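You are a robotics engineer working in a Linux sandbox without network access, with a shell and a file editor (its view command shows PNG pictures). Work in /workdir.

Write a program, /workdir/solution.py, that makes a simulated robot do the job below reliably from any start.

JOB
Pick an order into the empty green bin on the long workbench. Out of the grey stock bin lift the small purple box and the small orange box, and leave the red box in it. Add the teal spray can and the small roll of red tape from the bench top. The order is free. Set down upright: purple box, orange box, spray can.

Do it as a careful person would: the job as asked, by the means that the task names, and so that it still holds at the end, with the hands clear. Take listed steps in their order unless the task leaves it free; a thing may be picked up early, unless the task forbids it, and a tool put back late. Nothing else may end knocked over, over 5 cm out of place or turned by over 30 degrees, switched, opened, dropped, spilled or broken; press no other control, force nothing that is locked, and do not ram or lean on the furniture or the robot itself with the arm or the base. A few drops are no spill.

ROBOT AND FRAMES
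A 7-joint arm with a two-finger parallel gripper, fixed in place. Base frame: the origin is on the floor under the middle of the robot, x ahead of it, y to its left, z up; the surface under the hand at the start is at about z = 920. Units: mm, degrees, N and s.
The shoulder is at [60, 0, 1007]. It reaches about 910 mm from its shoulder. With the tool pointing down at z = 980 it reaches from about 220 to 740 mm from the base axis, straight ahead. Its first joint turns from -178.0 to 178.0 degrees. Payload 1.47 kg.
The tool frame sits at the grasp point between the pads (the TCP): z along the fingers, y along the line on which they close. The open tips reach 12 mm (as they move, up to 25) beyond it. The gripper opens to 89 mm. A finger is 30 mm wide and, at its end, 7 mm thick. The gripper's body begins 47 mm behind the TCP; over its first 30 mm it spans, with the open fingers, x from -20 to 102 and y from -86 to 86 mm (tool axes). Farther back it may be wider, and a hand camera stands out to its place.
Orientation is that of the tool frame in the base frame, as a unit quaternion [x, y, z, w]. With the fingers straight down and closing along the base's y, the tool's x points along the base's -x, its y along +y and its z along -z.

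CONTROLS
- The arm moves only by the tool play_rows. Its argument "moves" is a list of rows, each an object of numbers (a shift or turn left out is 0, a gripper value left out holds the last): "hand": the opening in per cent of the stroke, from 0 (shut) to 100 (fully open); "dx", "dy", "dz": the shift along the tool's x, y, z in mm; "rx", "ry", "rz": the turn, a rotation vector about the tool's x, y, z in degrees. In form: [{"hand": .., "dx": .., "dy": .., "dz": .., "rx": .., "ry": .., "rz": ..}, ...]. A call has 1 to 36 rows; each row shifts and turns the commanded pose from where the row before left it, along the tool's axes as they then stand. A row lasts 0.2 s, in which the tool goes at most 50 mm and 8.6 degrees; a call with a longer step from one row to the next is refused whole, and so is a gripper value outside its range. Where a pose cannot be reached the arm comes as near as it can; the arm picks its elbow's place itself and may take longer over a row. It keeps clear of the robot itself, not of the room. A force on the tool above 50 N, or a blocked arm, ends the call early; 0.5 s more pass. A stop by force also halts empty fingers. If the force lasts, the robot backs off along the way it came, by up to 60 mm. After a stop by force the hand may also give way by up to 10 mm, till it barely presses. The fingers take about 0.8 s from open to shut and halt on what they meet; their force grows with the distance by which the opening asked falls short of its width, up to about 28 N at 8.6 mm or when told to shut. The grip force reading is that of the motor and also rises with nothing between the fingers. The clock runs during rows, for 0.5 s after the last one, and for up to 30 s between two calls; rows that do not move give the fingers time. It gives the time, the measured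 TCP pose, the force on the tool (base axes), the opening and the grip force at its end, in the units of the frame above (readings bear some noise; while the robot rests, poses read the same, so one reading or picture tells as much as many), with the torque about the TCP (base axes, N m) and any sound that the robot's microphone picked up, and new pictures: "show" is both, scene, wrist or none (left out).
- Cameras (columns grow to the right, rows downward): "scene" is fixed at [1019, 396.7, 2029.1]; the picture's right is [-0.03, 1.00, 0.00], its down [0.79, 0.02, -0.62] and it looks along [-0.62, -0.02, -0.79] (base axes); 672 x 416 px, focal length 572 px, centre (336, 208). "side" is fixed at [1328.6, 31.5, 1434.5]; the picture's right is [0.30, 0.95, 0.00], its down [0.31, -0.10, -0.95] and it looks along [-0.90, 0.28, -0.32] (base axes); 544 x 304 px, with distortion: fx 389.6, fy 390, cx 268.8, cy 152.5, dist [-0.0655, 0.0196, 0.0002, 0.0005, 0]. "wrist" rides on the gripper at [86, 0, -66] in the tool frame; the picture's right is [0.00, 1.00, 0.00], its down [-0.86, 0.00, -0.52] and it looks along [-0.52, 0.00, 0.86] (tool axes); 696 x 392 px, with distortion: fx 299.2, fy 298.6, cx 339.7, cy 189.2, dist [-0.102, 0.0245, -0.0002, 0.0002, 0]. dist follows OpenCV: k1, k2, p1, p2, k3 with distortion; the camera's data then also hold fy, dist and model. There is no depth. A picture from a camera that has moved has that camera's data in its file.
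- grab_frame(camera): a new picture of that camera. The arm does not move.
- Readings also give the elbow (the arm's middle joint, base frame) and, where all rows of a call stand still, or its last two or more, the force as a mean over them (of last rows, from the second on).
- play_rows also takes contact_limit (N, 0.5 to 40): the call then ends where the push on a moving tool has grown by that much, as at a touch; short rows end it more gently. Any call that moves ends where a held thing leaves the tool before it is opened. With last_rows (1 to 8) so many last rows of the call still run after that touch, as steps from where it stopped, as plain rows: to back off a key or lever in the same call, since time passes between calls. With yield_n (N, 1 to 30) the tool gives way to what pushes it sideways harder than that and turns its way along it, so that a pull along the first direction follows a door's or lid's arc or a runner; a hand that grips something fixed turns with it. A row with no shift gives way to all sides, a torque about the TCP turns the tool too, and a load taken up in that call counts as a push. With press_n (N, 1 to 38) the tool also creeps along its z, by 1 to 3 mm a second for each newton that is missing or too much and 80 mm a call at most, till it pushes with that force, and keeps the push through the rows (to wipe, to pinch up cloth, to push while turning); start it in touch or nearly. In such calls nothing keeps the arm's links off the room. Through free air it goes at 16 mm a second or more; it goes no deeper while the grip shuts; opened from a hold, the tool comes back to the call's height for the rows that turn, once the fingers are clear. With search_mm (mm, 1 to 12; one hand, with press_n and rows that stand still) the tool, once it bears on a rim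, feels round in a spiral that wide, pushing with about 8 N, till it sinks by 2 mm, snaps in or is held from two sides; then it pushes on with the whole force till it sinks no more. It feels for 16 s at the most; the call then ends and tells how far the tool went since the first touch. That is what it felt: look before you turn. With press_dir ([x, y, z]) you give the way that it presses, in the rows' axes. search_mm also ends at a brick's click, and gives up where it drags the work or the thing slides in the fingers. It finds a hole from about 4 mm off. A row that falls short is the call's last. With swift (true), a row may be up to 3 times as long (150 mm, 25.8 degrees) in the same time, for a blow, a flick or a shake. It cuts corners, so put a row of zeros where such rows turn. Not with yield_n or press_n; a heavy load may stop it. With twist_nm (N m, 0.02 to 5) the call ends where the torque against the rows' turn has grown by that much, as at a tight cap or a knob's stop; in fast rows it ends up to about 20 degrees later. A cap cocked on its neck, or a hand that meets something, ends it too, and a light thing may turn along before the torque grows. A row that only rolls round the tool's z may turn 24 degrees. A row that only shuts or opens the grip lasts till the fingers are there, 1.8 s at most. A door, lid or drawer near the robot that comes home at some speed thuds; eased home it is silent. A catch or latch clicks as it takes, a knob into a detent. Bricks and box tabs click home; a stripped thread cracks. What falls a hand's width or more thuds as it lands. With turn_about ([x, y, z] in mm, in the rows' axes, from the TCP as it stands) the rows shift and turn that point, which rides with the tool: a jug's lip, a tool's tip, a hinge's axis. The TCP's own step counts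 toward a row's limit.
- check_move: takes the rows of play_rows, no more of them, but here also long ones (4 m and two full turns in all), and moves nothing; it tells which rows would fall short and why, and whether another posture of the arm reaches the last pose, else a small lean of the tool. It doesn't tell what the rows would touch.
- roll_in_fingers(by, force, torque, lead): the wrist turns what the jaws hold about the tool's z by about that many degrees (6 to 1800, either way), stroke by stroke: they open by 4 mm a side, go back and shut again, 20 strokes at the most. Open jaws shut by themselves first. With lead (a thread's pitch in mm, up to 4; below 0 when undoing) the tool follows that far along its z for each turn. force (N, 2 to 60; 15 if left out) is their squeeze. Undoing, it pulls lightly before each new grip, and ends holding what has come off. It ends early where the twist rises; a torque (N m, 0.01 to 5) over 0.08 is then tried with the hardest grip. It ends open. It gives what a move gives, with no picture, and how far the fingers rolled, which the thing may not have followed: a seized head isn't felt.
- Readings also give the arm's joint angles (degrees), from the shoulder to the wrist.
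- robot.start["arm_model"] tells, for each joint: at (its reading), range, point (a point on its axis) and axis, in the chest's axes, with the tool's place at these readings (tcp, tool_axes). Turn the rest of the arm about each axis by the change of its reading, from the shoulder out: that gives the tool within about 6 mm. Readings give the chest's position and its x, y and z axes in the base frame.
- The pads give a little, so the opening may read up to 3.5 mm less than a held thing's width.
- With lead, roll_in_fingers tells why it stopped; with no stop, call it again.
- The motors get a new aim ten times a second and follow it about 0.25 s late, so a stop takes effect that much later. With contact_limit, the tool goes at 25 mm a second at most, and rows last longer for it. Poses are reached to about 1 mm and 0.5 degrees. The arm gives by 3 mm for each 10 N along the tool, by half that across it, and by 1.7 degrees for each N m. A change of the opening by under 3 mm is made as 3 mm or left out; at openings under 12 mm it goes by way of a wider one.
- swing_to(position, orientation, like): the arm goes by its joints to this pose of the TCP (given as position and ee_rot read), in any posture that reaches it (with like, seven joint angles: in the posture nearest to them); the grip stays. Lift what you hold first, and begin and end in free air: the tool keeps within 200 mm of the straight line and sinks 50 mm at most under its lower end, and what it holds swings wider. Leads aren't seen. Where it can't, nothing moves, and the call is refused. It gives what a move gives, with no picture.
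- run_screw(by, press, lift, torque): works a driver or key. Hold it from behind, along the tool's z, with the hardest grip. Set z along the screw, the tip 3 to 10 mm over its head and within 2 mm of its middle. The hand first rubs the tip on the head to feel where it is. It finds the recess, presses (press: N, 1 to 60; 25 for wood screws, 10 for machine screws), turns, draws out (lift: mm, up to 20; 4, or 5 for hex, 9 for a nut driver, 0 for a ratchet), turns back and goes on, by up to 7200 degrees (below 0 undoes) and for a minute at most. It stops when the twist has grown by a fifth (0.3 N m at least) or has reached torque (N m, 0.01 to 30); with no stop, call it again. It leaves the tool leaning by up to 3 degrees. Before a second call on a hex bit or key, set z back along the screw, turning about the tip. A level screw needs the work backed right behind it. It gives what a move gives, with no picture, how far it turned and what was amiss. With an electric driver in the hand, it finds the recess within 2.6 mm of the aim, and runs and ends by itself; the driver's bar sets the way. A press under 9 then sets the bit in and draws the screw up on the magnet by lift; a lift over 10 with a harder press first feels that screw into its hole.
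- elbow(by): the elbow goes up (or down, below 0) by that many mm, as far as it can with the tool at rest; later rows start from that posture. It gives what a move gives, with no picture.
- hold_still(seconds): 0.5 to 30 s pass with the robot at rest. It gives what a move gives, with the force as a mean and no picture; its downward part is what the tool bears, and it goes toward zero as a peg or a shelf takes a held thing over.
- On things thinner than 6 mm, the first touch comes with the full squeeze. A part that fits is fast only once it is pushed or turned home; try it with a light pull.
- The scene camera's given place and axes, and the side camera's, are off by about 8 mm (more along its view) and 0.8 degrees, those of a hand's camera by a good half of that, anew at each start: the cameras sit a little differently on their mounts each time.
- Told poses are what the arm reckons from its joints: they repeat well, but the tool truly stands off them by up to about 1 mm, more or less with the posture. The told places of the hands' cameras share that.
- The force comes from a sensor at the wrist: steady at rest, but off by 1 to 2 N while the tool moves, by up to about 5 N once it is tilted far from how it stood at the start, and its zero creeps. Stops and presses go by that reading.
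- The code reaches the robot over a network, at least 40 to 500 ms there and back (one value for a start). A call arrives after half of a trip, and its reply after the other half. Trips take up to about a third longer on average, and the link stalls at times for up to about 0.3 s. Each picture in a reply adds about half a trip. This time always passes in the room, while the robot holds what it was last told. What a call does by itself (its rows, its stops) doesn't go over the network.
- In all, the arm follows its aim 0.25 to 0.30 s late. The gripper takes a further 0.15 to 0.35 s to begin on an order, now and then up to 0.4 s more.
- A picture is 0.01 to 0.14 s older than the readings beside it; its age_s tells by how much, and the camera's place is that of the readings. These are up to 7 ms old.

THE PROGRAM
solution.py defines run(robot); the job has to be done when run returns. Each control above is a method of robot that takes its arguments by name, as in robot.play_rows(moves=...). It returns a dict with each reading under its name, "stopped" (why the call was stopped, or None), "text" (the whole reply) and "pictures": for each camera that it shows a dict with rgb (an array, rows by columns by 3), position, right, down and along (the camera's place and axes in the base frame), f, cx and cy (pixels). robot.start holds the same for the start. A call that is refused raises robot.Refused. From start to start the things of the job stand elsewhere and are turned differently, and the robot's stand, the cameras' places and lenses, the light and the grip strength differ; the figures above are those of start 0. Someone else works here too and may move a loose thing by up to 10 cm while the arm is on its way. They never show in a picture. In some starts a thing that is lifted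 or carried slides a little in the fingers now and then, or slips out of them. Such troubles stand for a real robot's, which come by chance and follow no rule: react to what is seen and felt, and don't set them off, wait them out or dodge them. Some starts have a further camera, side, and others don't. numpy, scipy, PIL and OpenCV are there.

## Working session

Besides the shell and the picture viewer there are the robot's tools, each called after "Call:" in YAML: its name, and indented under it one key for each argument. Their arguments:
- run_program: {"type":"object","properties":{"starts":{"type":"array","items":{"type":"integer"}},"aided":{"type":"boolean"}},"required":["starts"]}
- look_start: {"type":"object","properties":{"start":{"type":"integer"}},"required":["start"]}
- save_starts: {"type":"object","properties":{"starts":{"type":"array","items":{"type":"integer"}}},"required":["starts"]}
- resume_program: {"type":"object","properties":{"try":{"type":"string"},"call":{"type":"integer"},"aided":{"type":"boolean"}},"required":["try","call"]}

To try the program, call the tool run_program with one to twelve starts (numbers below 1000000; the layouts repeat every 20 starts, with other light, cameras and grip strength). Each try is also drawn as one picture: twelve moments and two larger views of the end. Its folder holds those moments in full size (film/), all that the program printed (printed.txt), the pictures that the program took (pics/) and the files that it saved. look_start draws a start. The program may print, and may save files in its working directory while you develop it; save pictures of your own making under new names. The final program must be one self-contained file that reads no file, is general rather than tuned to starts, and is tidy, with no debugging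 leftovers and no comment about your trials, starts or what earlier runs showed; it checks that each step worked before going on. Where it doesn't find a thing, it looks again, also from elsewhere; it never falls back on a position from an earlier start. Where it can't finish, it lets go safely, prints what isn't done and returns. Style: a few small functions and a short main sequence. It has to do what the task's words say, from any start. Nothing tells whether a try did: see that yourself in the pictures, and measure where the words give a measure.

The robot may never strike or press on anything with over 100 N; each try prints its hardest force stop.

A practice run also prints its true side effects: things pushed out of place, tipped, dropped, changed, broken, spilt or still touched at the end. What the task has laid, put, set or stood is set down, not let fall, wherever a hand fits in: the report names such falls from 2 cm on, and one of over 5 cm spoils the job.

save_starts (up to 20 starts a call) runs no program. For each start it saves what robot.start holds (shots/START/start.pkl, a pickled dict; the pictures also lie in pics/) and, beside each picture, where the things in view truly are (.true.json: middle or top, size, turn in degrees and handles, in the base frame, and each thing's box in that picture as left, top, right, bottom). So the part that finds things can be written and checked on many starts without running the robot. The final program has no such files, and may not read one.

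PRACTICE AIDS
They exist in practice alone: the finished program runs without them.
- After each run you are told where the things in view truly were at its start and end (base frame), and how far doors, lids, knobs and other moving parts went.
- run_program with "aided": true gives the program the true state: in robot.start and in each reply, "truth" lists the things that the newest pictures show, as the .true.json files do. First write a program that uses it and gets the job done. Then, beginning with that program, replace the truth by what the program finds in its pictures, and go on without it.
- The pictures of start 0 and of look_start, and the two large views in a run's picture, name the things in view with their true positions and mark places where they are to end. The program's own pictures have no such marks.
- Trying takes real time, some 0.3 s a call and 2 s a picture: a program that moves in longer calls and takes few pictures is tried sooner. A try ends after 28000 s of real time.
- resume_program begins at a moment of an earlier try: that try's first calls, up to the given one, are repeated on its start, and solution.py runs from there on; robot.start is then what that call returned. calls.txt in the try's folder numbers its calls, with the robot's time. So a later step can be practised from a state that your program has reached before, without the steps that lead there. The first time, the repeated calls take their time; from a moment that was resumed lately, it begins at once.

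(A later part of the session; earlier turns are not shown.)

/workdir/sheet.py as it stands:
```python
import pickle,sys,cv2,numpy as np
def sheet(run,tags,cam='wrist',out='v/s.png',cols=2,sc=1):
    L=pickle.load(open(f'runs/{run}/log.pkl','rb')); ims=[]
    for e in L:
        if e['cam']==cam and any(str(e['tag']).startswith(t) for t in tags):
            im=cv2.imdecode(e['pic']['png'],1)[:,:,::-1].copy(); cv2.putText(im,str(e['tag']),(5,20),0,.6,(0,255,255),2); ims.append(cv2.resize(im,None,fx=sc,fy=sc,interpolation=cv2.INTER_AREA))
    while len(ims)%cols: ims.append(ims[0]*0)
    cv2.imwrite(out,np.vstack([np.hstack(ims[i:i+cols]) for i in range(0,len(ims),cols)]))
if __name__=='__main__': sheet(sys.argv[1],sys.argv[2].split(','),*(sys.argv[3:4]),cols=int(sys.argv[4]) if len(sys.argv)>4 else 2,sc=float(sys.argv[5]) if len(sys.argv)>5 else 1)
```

Call:
run_program:
  starts: [0,1,3,4,5,7,8,9]
  aided: true

```text
start 0: the program ran to its end; ended at 130 s after 49 calls; force stops 0; side effects: wall anchors box is still touched; picture: runs/004_start0/film.png
truly, at the start (base frame, mm): rivets box middle [134.0, 601.0, 965.0], turned -135.0 degrees; green parts bin top [340.0, 282.0, 923.0], turned -124.0 degrees; wall anchors box middle [35.0, 700.0, 965.0], turned -135.0 degrees; starting fluid spray can middle [555.0, 486.0, 1020.0], turned 88.0 degrees; electrical tape roll middle [307.0, 575.0, 929.0], turned -69.0 degrees; parts bin middle [340.0, 282.0, 980.0], turned -124.0 degrees; parts bin middle [113.0, 679.0, 980.0], turned -135.0 degrees; roofing nails box middle [148.0, 714.0, 965.0], turned -135.0 degrees; duct tape roll middle [387.0, 812.0, 1211.0], turned -45.0 degrees
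truly, at the end (base frame, mm): rivets box middle [384.0, 214.0, 965.0], turned -124.0 degrees; green parts bin top [340.0, 282.0, 923.0], turned -124.0 degrees; wall anchors box middle [38.0, 636.0, 1189.0], turned -135.0 degrees; starting fluid spray can middle [555.0, 486.0, 1020.0], turned 88.0 degrees; electrical tape roll middle [328.0, 263.0, 932.0], turned -38.0 degrees; parts bin middle [113.0, 679.0, 980.0], turned -135.0 degrees; roofing nails box middle [148.0, 714.0, 965.0], turned -135.0 degrees; duct tape roll middle [387.0, 812.0, 1211.0], turned -45.0 degrees; floor tape roll middle [175.0, 1024.0, 1321.0], turned -45.0 degrees; friction tape roll middle [420.0, 844.0, 1211.0], turned -45.0 degrees; sandpaper box middle [-150.0, 922.0, 945.0], turned -31.0 degrees

start 1: the program ran to its end; ended at 191 s after 70 calls; force stops 0; side effects: electrical tape roll was dropped, not set down; picture: runs/004_start1/film.png
truly, at the start (base frame, mm): rivets box middle [170.0, 495.0, 965.0], turned -135.0 degrees; green parts bin top [429.0, 355.0, 923.0], turned -136.0 degrees; wall anchors box middle [71.0, 594.0, 965.0], turned -135.0 degrees; starting fluid spray can middle [590.0, 424.0, 1020.0], turned 26.0 degrees; electrical tape roll middle [49.0, 431.0, 929.0], turned -32.0 degrees; parts bin middle [429.0, 355.0, 980.0], turned -136.0 degrees; parts bin middle [148.0, 573.0, 980.0], turned -135.0 degrees; roofing nails box middle [184.0, 608.0, 965.0], turned -135.0 degrees; duct tape roll middle [423.0, 706.0, 1211.0], turned -45.0 degrees
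truly, at the end (base frame, mm): rivets box middle [458.0, 279.0, 965.0], turned -137.0 degrees; green parts bin top [430.0, 356.0, 923.0], turned -137.0 degrees; wall anchors box middle [378.0, 411.0, 965.0], turned -137.0 degrees; starting fluid spray can middle [488.0, 386.0, 1023.0], turned 26.0 degrees; electrical tape roll middle [178.0, 314.0, 929.0], turned 47.0 degrees; parts bin middle [430.0, 356.0, 980.0], turned -137.0 degrees; duct tape roll middle [423.0, 706.0, 1211.0], turned -45.0 degrees; friction tape roll middle [455.0, 738.0, 1211.0], turned -45.0 degrees; marking spray can middle [746.0, 434.0, 1020.0], turned 39.0 degrees

start 3: the program ran to its end; ended at 121 s after 49 calls; force stops 0; side effects: wall anchors box is still touched; picture: runs/004_start3/film.png
truly, at the start (base frame, mm): rivets box middle [134.0, 601.0, 965.0], turned -135.0 degrees; green parts bin top [389.0, 361.0, 923.0], turned -135.0 degrees; wall anchors box middle [35.0, 700.0, 965.0], turned -135.0 degrees; starting fluid spray can middle [431.0, 533.0, 1020.0], turned -129.0 degrees; electrical tape roll middle [150.0, 424.0, 929.0], turned 56.0 degrees; parts bin middle [389.0, 361.0, 980.0], turned -135.0 degrees; parts bin middle [113.0, 679.0, 980.0], turned -135.0 degrees
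truly, at the end (base frame, mm): rivets box middle [420.0, 286.0, 965.0], turned -135.0 degrees; green parts bin top [389.0, 361.0, 923.0], turned -135.0 degrees; wall anchors box middle [39.0, 635.0, 1187.0], turned -134.0 degrees; starting fluid spray can middle [431.0, 533.0, 1020.0], turned -129.0 degrees; electrical tape roll middle [374.0, 345.0, 932.0], turned 6.0 degrees; parts bin middle [113.0, 679.0, 980.0], turned -135.0 degrees; roofing nails box middle [148.0, 714.0, 965.0], turned -135.0 degrees; duct tape roll middle [387.0, 812.0, 1211.0], turned -45.0 degrees; floor tape roll middle [175.0, 1024.0, 1321.0], turned -45.0 degrees; friction tape roll middle [420.0, 844.0, 1211.0], turned -45.0 degrees; sandpaper box middle [-149.0, 922.0, 945.0], turned -31.0 degrees

start 4: the program ran to its end; ended at 147 s after 49 calls; force stops 0; side effects: wall anchors box is still touched; picture: runs/004_start4/film.png
truly, at the start (base frame, mm): rivets box middle [99.0, 566.0, 965.0], turned -135.0 degrees; green parts bin top [353.0, 260.0, 923.0], turned -40.0 degrees; wall anchors box middle [0.0, 665.0, 965.0], turned -135.0 degrees; starting fluid spray can middle [432.0, 504.0, 1020.0], turned 130.0 degrees; electrical tape roll middle [-12.0, 474.0, 929.0], turned 29.0 degrees; parts bin middle [353.0, 260.0, 980.0], turned -40.0 degrees; parts bin middle [78.0, 643.0, 980.0], turned -135.0 degrees; roofing nails box middle [113.0, 679.0, 965.0], turned -135.0 degrees
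truly, at the end (base frame, mm): rivets box middle [426.0, 298.0, 965.0], turned 140.0 degrees; wall anchors box middle [5.0, 605.0, 1187.0], turned -135.0 degrees; starting fluid spray can middle [432.0, 504.0, 1020.0], turned 130.0 degrees; electrical tape roll middle [370.0, 246.0, 932.0], turned 29.0 degrees; parts bin middle [78.0, 643.0, 980.0], turned -135.0 degrees; roofing nails box middle [113.0, 679.0, 965.0], turned -135.0 degrees; duct tape roll middle [352.0, 776.0, 1211.0], turned -45.0 degrees; floor tape roll middle [140.0, 989.0, 1321.0], turned -45.0 degrees; friction tape roll middle [385.0, 809.0, 1211.0], turned -45.0 degrees; sandpaper box middle [-185.0, 886.0, 945.0], turned -31.0 degrees

start 5: the program crashed; ended at 56 s after 20 calls; force stops 0; side effects: electrical tape roll is still touched; picture: runs/004_start5/film.png
truly, at the start (base frame, mm): rivets box middle [420.0, 230.0, 965.0], turned 180.0 degrees; green parts bin top [371.0, -269.0, 923.0], turned -179.0 degrees; wall anchors box middle [420.0, 370.0, 965.0], turned 180.0 degrees; starting fluid spray can middle [640.0, -55.0, 1020.0], turned -141.0 degrees; electrical tape roll middle [282.0, 83.0, 929.0], turned -138.0 degrees; parts bin middle [371.0, -269.0, 980.0], turned -179.0 degrees; flat file middle [609.0, -436.0, 930.0], turned -90.0 degrees; spirit level middle [527.0, -501.0, 946.0], turned -86.0 degrees; marking spray can middle [784.0, -221.0, 1020.0], turned -6.0 degrees; lubricant spray can middle [790.0, -313.0, 1020.0], turned -128.0 degrees
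truly, at the end (base frame, mm): rivets box middle [420.0, 230.0, 965.0], turned 180.0 degrees; green parts bin top [371.0, -269.0, 923.0], turned -179.0 degrees; wall anchors box middle [420.0, 370.0, 965.0], turned 180.0 degrees; starting fluid spray can middle [640.0, -55.0, 1020.0], turned -141.0 degrees; electrical tape roll middle [350.0, -269.0, 953.0], turned 161.0 degrees; parts bin middle [371.0, -269.0, 980.0], turned -179.0 degrees; flat file middle [609.0, -436.0, 930.0], turned -90.0 degrees; spirit level middle [527.0, -501.0, 946.0], turned -86.0 degrees; shop rag middle [359.0, -700.0, 924.0], its own corners [[474.0, -582.0, 926.0], [250.0, -580.0, 923.0], [238.0, -816.0, 923.0], [477.0, -820.0, 923.0]], 99% lying open; marking spray can middle [784.0, -221.0, 1020.0], turned -6.0 degrees; lubricant spray can middle [790.0, -313.0, 1020.0], turned -128.0 degrees
Traceback (most recent call last):
  File "solution.py", line 183, in run
    with contextlib.redirect_stdout(buf): job(Arm(robot))
                                          ~~~^^^^^^^^^^^^
  File "solution.py", line 171, in job
    ok=ok and arm.go(D+[0,0,20,0,0],step=15,tag='low_'+n,show='wrist')
              ~~~~~~^^^^^^^^^^^^^^^^^^^^^^^^^^^^^^^^^^^^^^^^^^^^^^^^^^
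  File "solution.py", line 90, in go
    s.take(s.robot.play_rows(moves=rows[:36],**k),tag); rows=rows[36:]
    ~~~~~~^^^^^^^^^^^^^^^^^^^^^^^^^^^^^^^^^^^^^^^^^^^^
  File "solution.py", line 65, in take
    TRUE[n]=(c,t['yaw'],t.get('tilt',0))
               ~^^^^^^^
KeyError: 'yaw'

start 7: the program ran to its end; ended at 137 s after 49 calls; force stops 0; side effects: wall anchors box is still touched; picture: runs/004_start7/film.png
truly, at the start (base frame, mm): rivets box middle [134.0, 601.0, 965.0], turned -135.0 degrees; green parts bin top [406.0, 262.0, 923.0], turned 44.0 degrees; wall anchors box middle [35.0, 700.0, 965.0], turned -135.0 degrees; starting fluid spray can middle [574.0, 472.0, 1020.0], turned 54.0 degrees; electrical tape roll middle [312.0, 530.0, 929.0], turned 36.0 degrees; parts bin middle [406.0, 262.0, 980.0], turned 44.0 degrees
truly, at the end (base frame, mm): rivets box middle [377.0, 340.0, 965.0], turned -136.0 degrees; wall anchors box middle [37.0, 635.0, 1187.0], turned -135.0 degrees; starting fluid spray can middle [574.0, 472.0, 1020.0], turned 54.0 degrees; electrical tape roll middle [422.0, 278.0, 932.0], turned -124.0 degrees; parts bin middle [113.0, 679.0, 980.0], turned -135.0 degrees; roofing nails box middle [148.0, 714.0, 965.0], turned -135.0 degrees; duct tape roll middle [387.0, 812.0, 1211.0], turned -45.0 degrees; friction tape roll middle [420.0, 844.0, 1211.0], turned -45.0 degrees; sandpaper box middle [-149.0, 922.0, 945.0], turned -31.0 degrees

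start 8: the program ran to its end; ended at 206 s after 72 calls; force stops 0; side effects: none; picture: runs/004_start8/film.png
truly, at the start (base frame, mm): rivets box middle [170.0, 566.0, 965.0], turned -135.0 degrees; green parts bin top [468.0, 427.0, 923.0], turned 50.0 degrees; wall anchors box middle [71.0, 665.0, 965.0], turned -135.0 degrees; starting fluid spray can middle [734.0, 371.0, 1020.0], turned 57.0 degrees; electrical tape roll middle [175.0, 367.0, 929.0], turned 122.0 degrees; parts bin middle [148.0, 643.0, 980.0], turned -135.0 degrees; roofing nails box middle [184.0, 679.0, 965.0], turned -135.0 degrees; parts bin middle [468.0, 427.0, 980.0], turned 50.0 degrees
truly, at the end (base frame, mm): rivets box middle [431.0, 499.0, 965.0], turned -130.0 degrees; green parts bin top [468.0, 427.0, 923.0], turned 50.0 degrees; wall anchors box middle [525.0, 378.0, 965.0], turned -130.0 degrees; starting fluid spray can middle [426.0, 399.0, 1023.0], turned 77.0 degrees; electrical tape roll middle [483.0, 445.0, 932.0], turned -19.0 degrees; parts bin middle [468.0, 427.0, 980.0], turned 50.0 degrees; duct tape roll middle [423.0, 776.0, 1211.0], turned -45.0 degrees; marking spray can middle [746.0, 505.0, 1020.0], turned 39.0 degrees; friction tape roll middle [455.0, 809.0, 1211.0], turned -45.0 degrees; quart floor paint can middle [624.0, 656.0, 981.0], turned 21.0 degrees; emery cloth roll middle [488.0, 842.0, 1211.0], turned -45.0 degrees

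start 9: the program ran to its end; ended at 215 s after 72 calls; force stops 0; side effects: none; picture: runs/004_start9/film.png
truly, at the start (base frame, mm): rivets box middle [134.0, 460.0, 965.0], turned -135.0 degrees; green parts bin top [368.0, 185.0, 923.0], turned 49.0 degrees; wall anchors box middle [35.0, 559.0, 965.0], turned -135.0 degrees; starting fluid spray can middle [549.0, 270.0, 1020.0], turned -40.0 degrees; electrical tape roll middle [278.0, 394.0, 929.0], turned -113.0 degrees; parts bin middle [113.0, 537.0, 980.0], turned -135.0 degrees; roofing nails box middle [148.0, 573.0, 965.0], turned -135.0 degrees
truly, at the end (base frame, mm): rivets box middle [333.0, 258.0, 965.0], turned -131.0 degrees; green parts bin top [368.0, 185.0, 923.0], turned 49.0 degrees; wall anchors box middle [425.0, 136.0, 965.0], turned -131.0 degrees; starting fluid spray can middle [324.0, 159.0, 1023.0], turned -40.0 degrees; electrical tape roll middle [382.0, 201.0, 932.0], turned 177.0 degrees; parts bin middle [368.0, 185.0, 980.0], turned 49.0 degrees
```

```bash
cd /workdir; grep -E "tape|STOP" runs/004_start1/out.txt | head -16 | cut -c1-600; echo; for s in 0 3 4 7 8 9; do echo == $s; grep -E "best|NO |moved|TEXT|short|joints" runs/004_start$s/out.txt | cut -c1-150 | tail -n +5 | grep -v joints; done; grep -E "_can" runs/004_start8/out.txt | cut -c1-150
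```

```text
      held grip_tape [-0.1  0.  15.2] -33.0 0 w 58.5 F [0.3, 0.3, 0.3] [-0.03, 0.06, 0.0] z 944.2 t 44.0
      held lift_tape [-0.2  0.5 14.6] -34.0 0 w 58.5 F [0.3, 0.0, -0.3] [0.0, 0.05, 0.0] z 968.6 t 45.9
      held rim_tape [-0.3 -0.4 21.5] -36.0 0 w 57.9 F [0.6, 0.2, -0.3] [-0.03, 0.1, -0.02] z 1078.5 t 48.3
      held up_tape [-0.4 -0.1 28.7] -36.0 0 w 57.9 F [0.4, 0.2, -0.2] [-0.03, 0.06, 0.0] z 1169.7 t 50.5
      held carry_tape [-71.7 -88.1 241.4] 47.0 180 w 5.1 F [-0.1, -0.2, 0.4] [0.03, 0.01, 0.0] z 1171.0 t 55.5
   STOP carry_tape t: 55.5|position: [271.5, 376.1, 1171.0]|ee_rot: [0.738, 0.674, 0.003, -0.001]|force: [-0.1, -0.2, 0.4]|moment: [0.03, 0.01, 0.0]|gripper_width: 5.1|finger_force: 2.1|joint angles: [58.4, -6.0, 2.1, 89.9, 0.1, 95.7, -24.3]|elbow: [69.9, 19.1, 1304.0]|joints allow a turn about the tool's z of: [200.0, -150.0]|chest position: [0.2, -0.1, 1006.8]|chest axes: [[1.0, 0.0, 0.0], [0.0, 1.0, 0.0], [0.0, 0.0, 1.0]]|heard: thud, thud|stopped in row 19: the held thing left the tool; the commanded pose is now the measured one [ 271.5  376.1 1171. ] [-0.1, -0.2, 0.4]
      held lost_tape [-71.4 -88.9 240.6] 47.0 180 w 0.0 F [0.3, 0.2, 0.2] [-0.04, 0.05, 0.0] z 1170.3 t 57.4
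lying tape
NO GRASP tape
   STOP touch_purple touch [ 458.   278.8 1002.4] [0.5, 0.8, -2.5]
   !! moved friction tape roll (array([ 455.,  738., 1211.]), -45.0, 90) -> [ 243.  950. 1321.] -45.0 90 t 112.9 tcp [  70.6  555.9 1238.7]
   !! moved friction tape roll (array([ 243.,  950., 1321.]), -45.0, 90) -> [ 455.  738. 1211.] -45.0 90 t 116.5 tcp [  70.1  529.5 1199.8]
   !! moved friction tape roll (array([ 455.,  738., 1211.]), -45.0, 90) -> [ 243.  950. 1321.] -45.0 90 t 130.0 tcp [  71.6  584.3 1137.6]
   !! moved friction tape roll (array([ 243.,  950., 1321.]), -45.0, 90) -> [ 455.  738. 1211.] -45.0 90 t 136.3 tcp [ 369.6  399.5 1224.2]
   STOP touch_orange touch [ 378.7  411.4 1007.1] [0.6, 0.7, -2.2]
   STOP touch_can touch [ 475.6  377.9 1095.5] [0.7, 0.5, -1.8]

== 0
   best [ 134.  601. 1002.   45.    5.] clear 5.5
   best [ 384.  214. 1003.   56.    5.] clear 2.6
   !! moved friction tape roll (array([ 420.,  844., 1211.]), -45.0, 90) -> [ 208. 1056. 1321.] -45.0 90 t 112.3 tcp [  35.4  661.6 1239.8]
   best [  35.  700. 1002.   45.   30.] clear 1.7
   !! moved friction tape roll (array([ 208., 1056., 1321.]), -45.0, 90) -> [ 420.  844. 1211.] -45.0 90 t 127.6 tcp [  36.1  694.1 1137.8]
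   !! moved friction tape roll (array([ 420.,  844., 1211.]), -45.0, 90) -> [ 208. 1056. 1321.] -45.0 90 t 127.6 tcp [  36.1  694.1 1137.8]
   !! moved friction tape roll (array([ 208., 1056., 1321.]), -45.0, 90) -> [ 420.  844. 1211.] -45.0 90 t 129.7 tcp [  37.4  635.7 1225.7]
   best [ 278.  324. 1003.   56.   30.] clear -1.0
NO PLACE
== 3
   best [ 134.  601. 1002.   45.    5.] clear 5.5
   best [ 419.  285. 1003.   45.    5.] clear 2.6
   best [  35.  700. 1002.   45.   30.] clear 1.7
   best [ 336.  414. 1003.   45.   30.] clear -1.0
NO PLACE
== 4
   short look_purple 3.052704339408144 [44.2, -11.9, 35.4, 93.7, 11.0, 65.3, -7.0]
   best [  99.  566. 1002.   45.    0.] clear 6.1
   best [ 426.  297. 1003.  -40.    0.] clear 2.8
   !! moved friction tape roll (array([ 385.,  809., 1211.]), -45.0, 90) -> [ 172. 1021. 1321.] -45.0 90 t 125.6 tcp [   2.9  626.5 1241.7]
   best [   0.  665. 1002.   45.   25.] clear 2.1
   !! moved friction tape roll (array([ 172., 1021., 1321.]), -45.0, 90) -> [ 385.  809. 1211.] -45.0 90 t 129.4 tcp [ -19.2  617.6 1199.6]
   !! moved friction tape roll (array([ 385.,  809., 1211.]), -45.0, 90) -> [ 172. 1021. 1321.] -45.0 90 t 143.9 tcp [-4.0000e-01  6.6500e+02  1.1378e
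   !! moved friction tape roll (array([ 172., 1021., 1321.]), -45.0, 90) -> [ 385.  809. 1211.] -45.0 90 t 146.2 tcp [   5.1  604.8 1225. ]
   best [ 305.  203. 1003.  -40.   25.] clear -0.2
NO PLACE
== 7
   best [ 134.  601. 1002.   45.    5.] clear 5.5
   best [ 377.  338. 1003.   44.    5.] clear 2.6
   best [  35.  700. 1002.   45.   30.] clear 1.7
   best [ 458.  208. 1003.   44.   30.] clear -1.0
NO PLACE
== 8
   best [ 170.  566. 1002.   45.    0.] clear 5.7
   best [ 431.  500. 1003.   50.    0.] clear 2.8
   TEXT ['out of reach, approached as far as the arm can: row 5 (row 5: the arm is stretched; short by 13.0 mm and 0.0 degrees)']
   short above_purple 47.42831019262473 [50.9, 42.2, 11.1, 21.2, -8.3, 116.8, 5.2]
   TEXT ['out of reach, approached as far as the arm can: row 8 (row 8: the arm is stretched; short by 9.0 mm and 0.0 degrees)']
   short left_purple 17.46682569902152 [50.6, 45.4, 10.1, 26.0, -7.5, 109.1, 5.2]
   !! moved friction tape roll (array([ 455.,  809., 1211.]), -45.0, 90) -> [ 243. 1021. 1321.] -45.0 90 t 125.1 tcp [  70.6  627.5 1238.5]
   best [  71.  665. 1002.   45.   20.] clear 3.6
   !! moved friction tape roll (array([ 243., 1021., 1321.]), -45.0, 90) -> [ 455.  809. 1211.] -45.0 90 t 128.7 tcp [  53.8  617.1 1199.3]
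   !! moved friction tape roll (array([ 455.,  809., 1211.]), -45.0, 90) -> [ 243. 1021. 1321.] -45.0 90 t 143.0 tcp [  71.7  664.3 1137.8]
   !! moved friction tape roll (array([ 243., 1021., 1321.]), -45.0, 90) -> [ 455.  809. 1211.] -45.0 90 t 145.2 tcp [  69.6  595.2 1224.7]
   best [ 525.  379. 1003.   50.   20.] clear 0.7
   best [ 734.  371. 1090.   30.   35.] clear 18.0
   best [ 426.  400. 1093.   50.   35.] clear 18.0
== 9
   best [ 134.  460. 1002.   45.    0.] clear 6.1
   best [ 332.  258. 1003.   49.    0.] clear 2.8
   !! moved friction tape roll (array([ 420.,  703., 1211.]), -45.0, 90) -> [ 208.  915. 1321.] -45.0 90 t 127.6 tcp [  36.8  521.9 1238.3]
   best [  35.  559. 1002.   45.    0.] clear 5.2
   !! moved friction tape roll (array([ 208.,  915., 1321.]), -45.0, 90) -> [ 420.  703. 1211.] -45.0 90 t 131.5 tcp [  36.9  529.2 1199.8]
   !! moved friction tape roll (array([ 420.,  703., 1211.]), -45.0, 90) -> [ 208.  915. 1321.] -45.0 90 t 131.5 tcp [  36.9  529.2 1199.8]
   !! moved friction tape roll (array([ 208.,  915., 1321.]), -45.0, 90) -> [ 420.  703. 1211.] -45.0 90 t 134.2 tcp [  35.   557.8 1077.1]
   !! moved friction tape roll (array([ 420.,  703., 1211.]), -45.0, 90) -> [ 208.  915. 1321.] -45.0 90 t 146.4 tcp [  35.1  559.  1138. ]
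   !! moved friction tape roll (array([ 208.,  915., 1321.]), -45.0, 90) -> [ 420.  703. 1211.] -45.0 90 t 148.7 tcp [  37.5  504.5 1225.2]
   best [ 425.  136. 1003.   49.    0.] clear 2.8
   best [ 549.  270. 1090.   30.    0.] clear 18.0
   best [ 325.  159. 1093.   30.    0.] clear 18.0
      held grip_can [-39.7   0.4  57.1] 57.0 0 w 66.0 F [-0.4, -0.8, -0.4] [0.08, -0.07, 0.0] z 1089.6 t 178.2
      held lift_can [-40.1   0.5  56.9] 57.0 1 w 66.0 F [-0.3, -0.2, -3.5] [0.03, -0.04, -0.01] z 1114.6 t 180.2
      held rim_can [-39.5   0.3  57. ] 57.0 1 w 66.0 F [-0.1, -0.6, -3.9] [0.09, -0.05, 0.03] z 1225.4 t 182.7
      held up_can [-39.7   0.4  57.4] 57.0 0 w 66.0 F [-0.5, -0.5, -3.8] [0.08, -0.08, 0.01] z 1314.8 t 184.9
      held carry_can [-39.7  -0.2  56.7] 77.0 0 w 66.0 F [0.2, -0.2, -3.9] [0.05, 0.0, 0.01] z 1315.2 t 188.2
      held above_can [-40.1   0.5  56.9] 77.0 0 w 66.0 F [-0.1, -0.5, -3.6] [0.08, -0.02, 0.02] z 1229.6 t 190.5
      held low_can [-39.5  -0.1  56.4] 77.0 1 w 66.0 F [-0.2, -0.3, -3.8] [0.08, -0.04, 0.0] z 1112.9 t 193.7
      held touch_can [-39.6   0.7  57.2] 77.0 0 w 66.0 F [0.0, -0.4, -2.0] [0.17, -0.05, 0.01] z 1092.6 t 197.4
   STOP touch_can touch [ 425.7  399.1 1092.6] [0.0, -0.4, -2.0]
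      held open_can [-39.6   0.5  57.1] 77.0 0 w 75.1 F [-0.1, -0.5, -0.4] [0.08, -0.03, 0.01] z 1092.5 t 199.6
```

```bash
cd /workdir; cat > slides.py <<'E'
import sys,re,glob,numpy as np
for f in sorted(glob.glob(f'runs/{sys.argv[1]}_start*/out.txt')):
    prev=None; out=[]
    for l in open(f):
        m=re.match(r'\s+held (\w+) \[(.*?)\] (\S+) (\S+) w (\S+).* z (\S+) t (\S+)',l)
        if m:
            v=np.array(m[2].split(),float)
            if m[1].startswith('grip'): prev=v; t0=float(m[7])
            elif np.linalg.norm(v-prev)>2.5 and not m[1].startswith('lost'): out.append(f'{m[1]} +{float(m[7])-t0:.1f}s {(v-prev).round(0)} tilt{m[4]} w{m[5]}'); prev=v
        if 'moved' in l and 'friction' not in l: out.append(l.strip()[:170])
    print(f.split('/')[1],*out,sep='\n    ')
E
python3 slides.py 004
```

```text
004_start0
004_start1
    rim_tape +4.3s [-0. -0.  6.] tilt0 w57.9
    up_tape +6.5s [-0.  0.  7.] tilt0 w57.9
    carry_tape +11.5s [-71. -88. 213.] tilt180 w5.1
    rim_orange +4.3s [ 0. -0.  4.] tilt0 w60.0
    rim_can +4.5s [5. 1. 2.] tilt5 w63.6
    open_can +20.1s [8. 1. 6.] tilt0 w72.3
004_start3
004_start4
004_start5
004_start7
004_start8
    carry_purple +10.3s [0. 0. 4.] tilt0 w60.0
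    touch_orange +20.9s [-1.  1.  2.] tilt1 w60.0
004_start9
```

Call:
save_starts:
  starts: [20,21,22,23,24,25,26,27,28,29,30,31,32,33,34,35,36,37,38,39]

```text
shots/20: start.pkl, pics/000_scene.true.json, pics/000_wrist.true.json, pics/000_side.true.json
shots/21: start.pkl, pics/000_scene.true.json, pics/000_wrist.true.json, pics/000_side.true.json
shots/22: start.pkl, pics/000_scene.true.json, pics/000_wrist.true.json, pics/000_side.true.json
shots/23: start.pkl, pics/000_scene.true.json, pics/000_wrist.true.json, pics/000_side.true.json
shots/24: start.pkl, pics/000_scene.true.json, pics/000_wrist.true.json, pics/000_side.true.json
shots/25: start.pkl, pics/000_scene.true.json, pics/000_wrist.true.json, pics/000_side.true.json
shots/26: start.pkl, pics/000_scene.true.json, pics/000_wrist.true.json, pics/000_side.true.json
shots/27: start.pkl, pics/000_scene.true.json, pics/000_wrist.true.json, pics/000_side.true.json
shots/28: start.pkl, pics/000_scene.true.json, pics/000_wrist.true.json, pics/000_side.true.json
shots/29: start.pkl, pics/000_scene.true.json, pics/000_wrist.true.json, pics/000_side.true.json
shots/30: start.pkl, pics/000_scene.true.json, pics/000_wrist.true.json, pics/000_side.true.json
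shots/31: start.pkl, pics/000_scene.true.json, pics/000_wrist.true.json, pics/000_side.true.json
shots/32: start.pkl, pics/000_scene.true.json, pics/000_wrist.true.json, pics/000_side.true.json
shots/33: start.pkl, pics/000_scene.true.json, pics/000_wrist.true.json, pics/000_side.true.json
shots/34: start.pkl, pics/000_scene.true.json, pics/000_wrist.true.json, pics/000_side.true.json
shots/35: start.pkl, pics/000_scene.true.json, pics/000_wrist.true.json, pics/000_side.true.json
shots/36: start.pkl, pics/000_scene.true.json, pics/000_wrist.true.json, pics/000_side.true.json
shots/37: start.pkl, pics/000_scene.true.json, pics/000_wrist.true.json, pics/000_side.true.json
shots/38: start.pkl, pics/000_scene.true.json, pics/000_wrist.true.json, pics/000_side.true.json
shots/39: start.pkl, pics/000_scene.true.json, pics/000_wrist.true.json, pics/000_side.true.json
```

Call:
save_starts:
  starts: [40,41,42,43,44,45,46,47,48,49,50,51,52,53,54,55,56,57,58,59]

```text
shots/40: start.pkl, pics/000_scene.true.json, pics/000_wrist.true.json, pics/000_side.true.json
shots/41: start.pkl, pics/000_scene.true.json, pics/000_wrist.true.json, pics/000_side.true.json
shots/42: start.pkl, pics/000_scene.true.json, pics/000_wrist.true.json, pics/000_side.true.json
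shots/43: start.pkl, pics/000_scene.true.json, pics/000_wrist.true.json, pics/000_side.true.json
shots/44: start.pkl, pics/000_scene.true.json, pics/000_wrist.true.json, pics/000_side.true.json
shots/45: start.pkl, pics/000_scene.true.json, pics/000_wrist.true.json, pics/000_side.true.json
shots/46: start.pkl, pics/000_scene.true.json, pics/000_wrist.true.json, pics/000_side.true.json
shots/47: start.pkl, pics/000_scene.true.json, pics/000_wrist.true.json, pics/000_side.true.json
shots/48: start.pkl, pics/000_scene.true.json, pics/000_wrist.true.json, pics/000_side.true.json
shots/49: start.pkl, pics/000_scene.true.json, pics/000_wrist.true.json, pics/000_side.true.json
shots/50: start.pkl, pics/000_scene.true.json, pics/000_wrist.true.json, pics/000_side.true.json
shots/51: start.pkl, pics/000_scene.true.json, pics/000_wrist.true.json, pics/000_side.true.json
shots/52: start.pkl, pics/000_scene.true.json, pics/000_wrist.true.json, pics/000_side.true.json
shots/53: start.pkl, pics/000_scene.true.json, pics/000_wrist.true.json, pics/000_side.true.json
shots/54: start.pkl, pics/000_scene.true.json, pics/000_wrist.true.json, pics/000_side.true.json
shots/55: start.pkl, pics/000_scene.true.json, pics/000_wrist.true.json, pics/000_side.true.json
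shots/56: start.pkl, pics/000_scene.true.json, pics/000_wrist.true.json, pics/000_side.true.json
shots/57: start.pkl, pics/000_scene.true.json, pics/000_wrist.true.json, pics/000_side.true.json
shots/58: start.pkl, pics/000_scene.true.json, pics/000_wrist.true.json, pics/000_side.true.json
shots/59: start.pkl, pics/000_scene.true.json, pics/000_wrist.true.json, pics/000_side.true.json
```

```bash
cd /workdir; cp solution.py aided1.py
cat > col.py <<'E'
import pickle,json,glob,numpy as np,cv2
def proj(P,c):
    d=P-c['position']; z=d@c['along']; x=d@c['right']/z; y=d@c['down']/z
    k=c.get('dist',[0,0]); r=x*x+y*y; g=1+k[0]*r+k[1]*r*r
    return np.stack([c['cx']+c['f']*x*g,c['cy']+c['f']*y*g],-1)
rng={'rivets box':(120,150),'wall anchors box':(3,22),'roofing nails box':(-12,8),'starting fluid spray can':(75,105),'electrical tape roll':(-12,8),'green':(45,78),'wood':(5,30)}
out={}
for s in range(60):
    d=pickle.load(open(f'shots/{s}/start.pkl','rb'))
    print(s,''.join(k[:2] for k in d['pictures']),end=' ')
    for cam in ('scene','wrist'):
        c=d['pictures'][cam]; hsv=cv2.cvtColor(cv2.GaussianBlur(c['rgb'],(0,0),.8).astype('f4')/255,cv2.COLOR_RGB2HSV)
        for t in json.load(open(f'shots/{s}/pics/000_{cam}.true.json'))['things']:
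            n=t['name']
            if n=='green parts bin': n='green'; P=np.array(t['top'])+[0,0,80]; r=40
            elif n in rng: P=np.array(t['centre'])+[0,0,t['size'][2]/2-3]; r=6 if cam=='scene' else 12
            else: continue
            u,v=proj(P,c).astype(int)
            if not(r<u<hsv.shape[1]-r and r<v<hsv.shape[0]-r): continue
            q=hsv[v-r:v+r,u-r:u+r].reshape(-1,3).copy(); q[:,0]=(q[:,0]+40)%360-40
            k=(q[:,0]>2*rng[n][0])&(q[:,0]<2*rng[n][1])&(q[:,1]>.4)
            if n=='electrical tape roll': k&=q[:,1]>.6
            if k.mean()>.3: out.setdefault((n,cam),[]).append(np.median(q[k],0))
        q=hsv.reshape(-1,3); k=(q[:,0]>12)&(q[:,0]<48)&(q[:,1]>.2)&(q[:,1]<.7)
        out.setdefault(('wood',cam),[]).append(np.median(q[k],0))
print()
np.set_printoptions(precision=2,suppress=True)
for k,v in sorted(out.items()):
    v=np.array(v); print(k,len(v),*[np.percentile(v[:,i],[0,10,50,90,100]) for i in range(3)])
E
python3 col.py
```

```text
0 scwrsi 1 scwrsi 2 scwrsi 3 scwrsi 4 scwrsi 5 scwrsi 6 scwrsi 7 scwrsi 8 scwrsi 9 scwrsi 10 scwrsi 11 scwrsi 12 scwrsi 13 scwrsi 14 scwrsi 15 scwrsi 16 scwrsi 17 scwrsi 18 scwrsi 19 scwrsi 20 scwrsi 21 scwrsi 22 scwrsi 23 scwrsi 24 scwrsi 25 scwrsi 26 scwrsi 27 scwrsi 28 scwrsi 29 scwrsi 30 scwrsi 31 scwrsi 32 scwrsi 33 scwrsi 34 scwrsi 35 scwrsi 36 scwrsi 37 scwrsi 38 scwrsi 39 scwrsi 40 scwrsi 41 scwrsi 42 scwrsi 43 scwrsi 44 scwrsi 45 scwrsi 46 scwrsi 47 scwrsi 48 scwrsi 49 scwrsi 50 scwrsi 51 scwrsi 52 scwrsi 53 scwrsi 54 scwrsi 55 scwrsi 56 scwrsi 57 scwrsi 58 scwrsi 59 scwrsi 
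('electrical tape roll', 'scene') 22 [2.79 3.11 4.85 7.57 9.31] [0.62 0.65 0.7  0.77 0.87] [0.22 0.35 0.54 0.69 0.87]
('electrical tape roll', 'wrist') 5 [3.6  3.76 4.39 5.23 5.78] [0.75 0.76 0.76 0.79 0.8 ] [0.42 0.42 0.5  0.75 0.83]
('green', 'scene') 59 [100.71 105.46 116.25 132.03 137.84] [0.61 0.63 0.68 0.74 0.79] [0.07 0.11 0.15 0.26 0.32]
('green', 'wrist') 51 [106.5  114.29 121.94 130.59 135.75] [0.55 0.57 0.61 0.67 0.71] [0.14 0.16 0.21 0.27 0.34]
('rivets box', 'scene') 54 [250.17 256.44 261.48 268.62 275.12] [0.43 0.45 0.48 0.51 0.55] [0.18 0.3  0.4  0.47 0.57]
('rivets box', 'wrist') 30 [252.69 257.72 264.22 266.96 275.45] [0.44 0.45 0.48 0.5  0.51] [0.34 0.37 0.4  0.48 0.53]
('roofing nails box', 'scene') 36 [-2.64  1.33  2.62  3.7   4.26] [0.59 0.62 0.72 0.75 0.76] [0.37 0.47 0.56 0.64 0.75]
('roofing nails box', 'wrist') 25 [1.57 1.74 3.19 3.82 4.06] [0.68 0.7  0.73 0.75 0.78] [0.53 0.54 0.61 0.69 0.73]
('starting fluid spray can', 'scene') 54 [163.16 166.98 171.16 176.45 183.27] [0.48 0.54 0.6  0.64 0.68] [0.25 0.31 0.38 0.43 0.5 ]
('starting fluid spray can', 'wrist') 11 [165.65 167.14 171.69 174.74 177.57] [0.45 0.47 0.51 0.58 0.59] [0.36 0.37 0.47 0.54 0.58]
('wall anchors box', 'scene') 60 [16.45 18.16 19.12 20.81 23.08] [0.63 0.71 0.79 0.82 0.83] [0.36 0.52 0.67 0.8  0.84]
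('wall anchors box', 'wrist') 17 [18.   18.43 19.16 21.3  22.06] [0.77 0.77 0.81 0.82 0.84] [0.6  0.64 0.74 0.81 0.89]
('wood', 'scene') 60 [28.5  31.1  34.56 37.15 39.31] [0.27 0.34 0.38 0.42 0.48] [0.31 0.36 0.42 0.52 0.62]
('wood', 'wrist') 60 [29.29 32.08 34.64 38.32 45.71] [0.29 0.33 0.37 0.42 0.46] [0.4  0.46 0.54 0.64 0.75]
```

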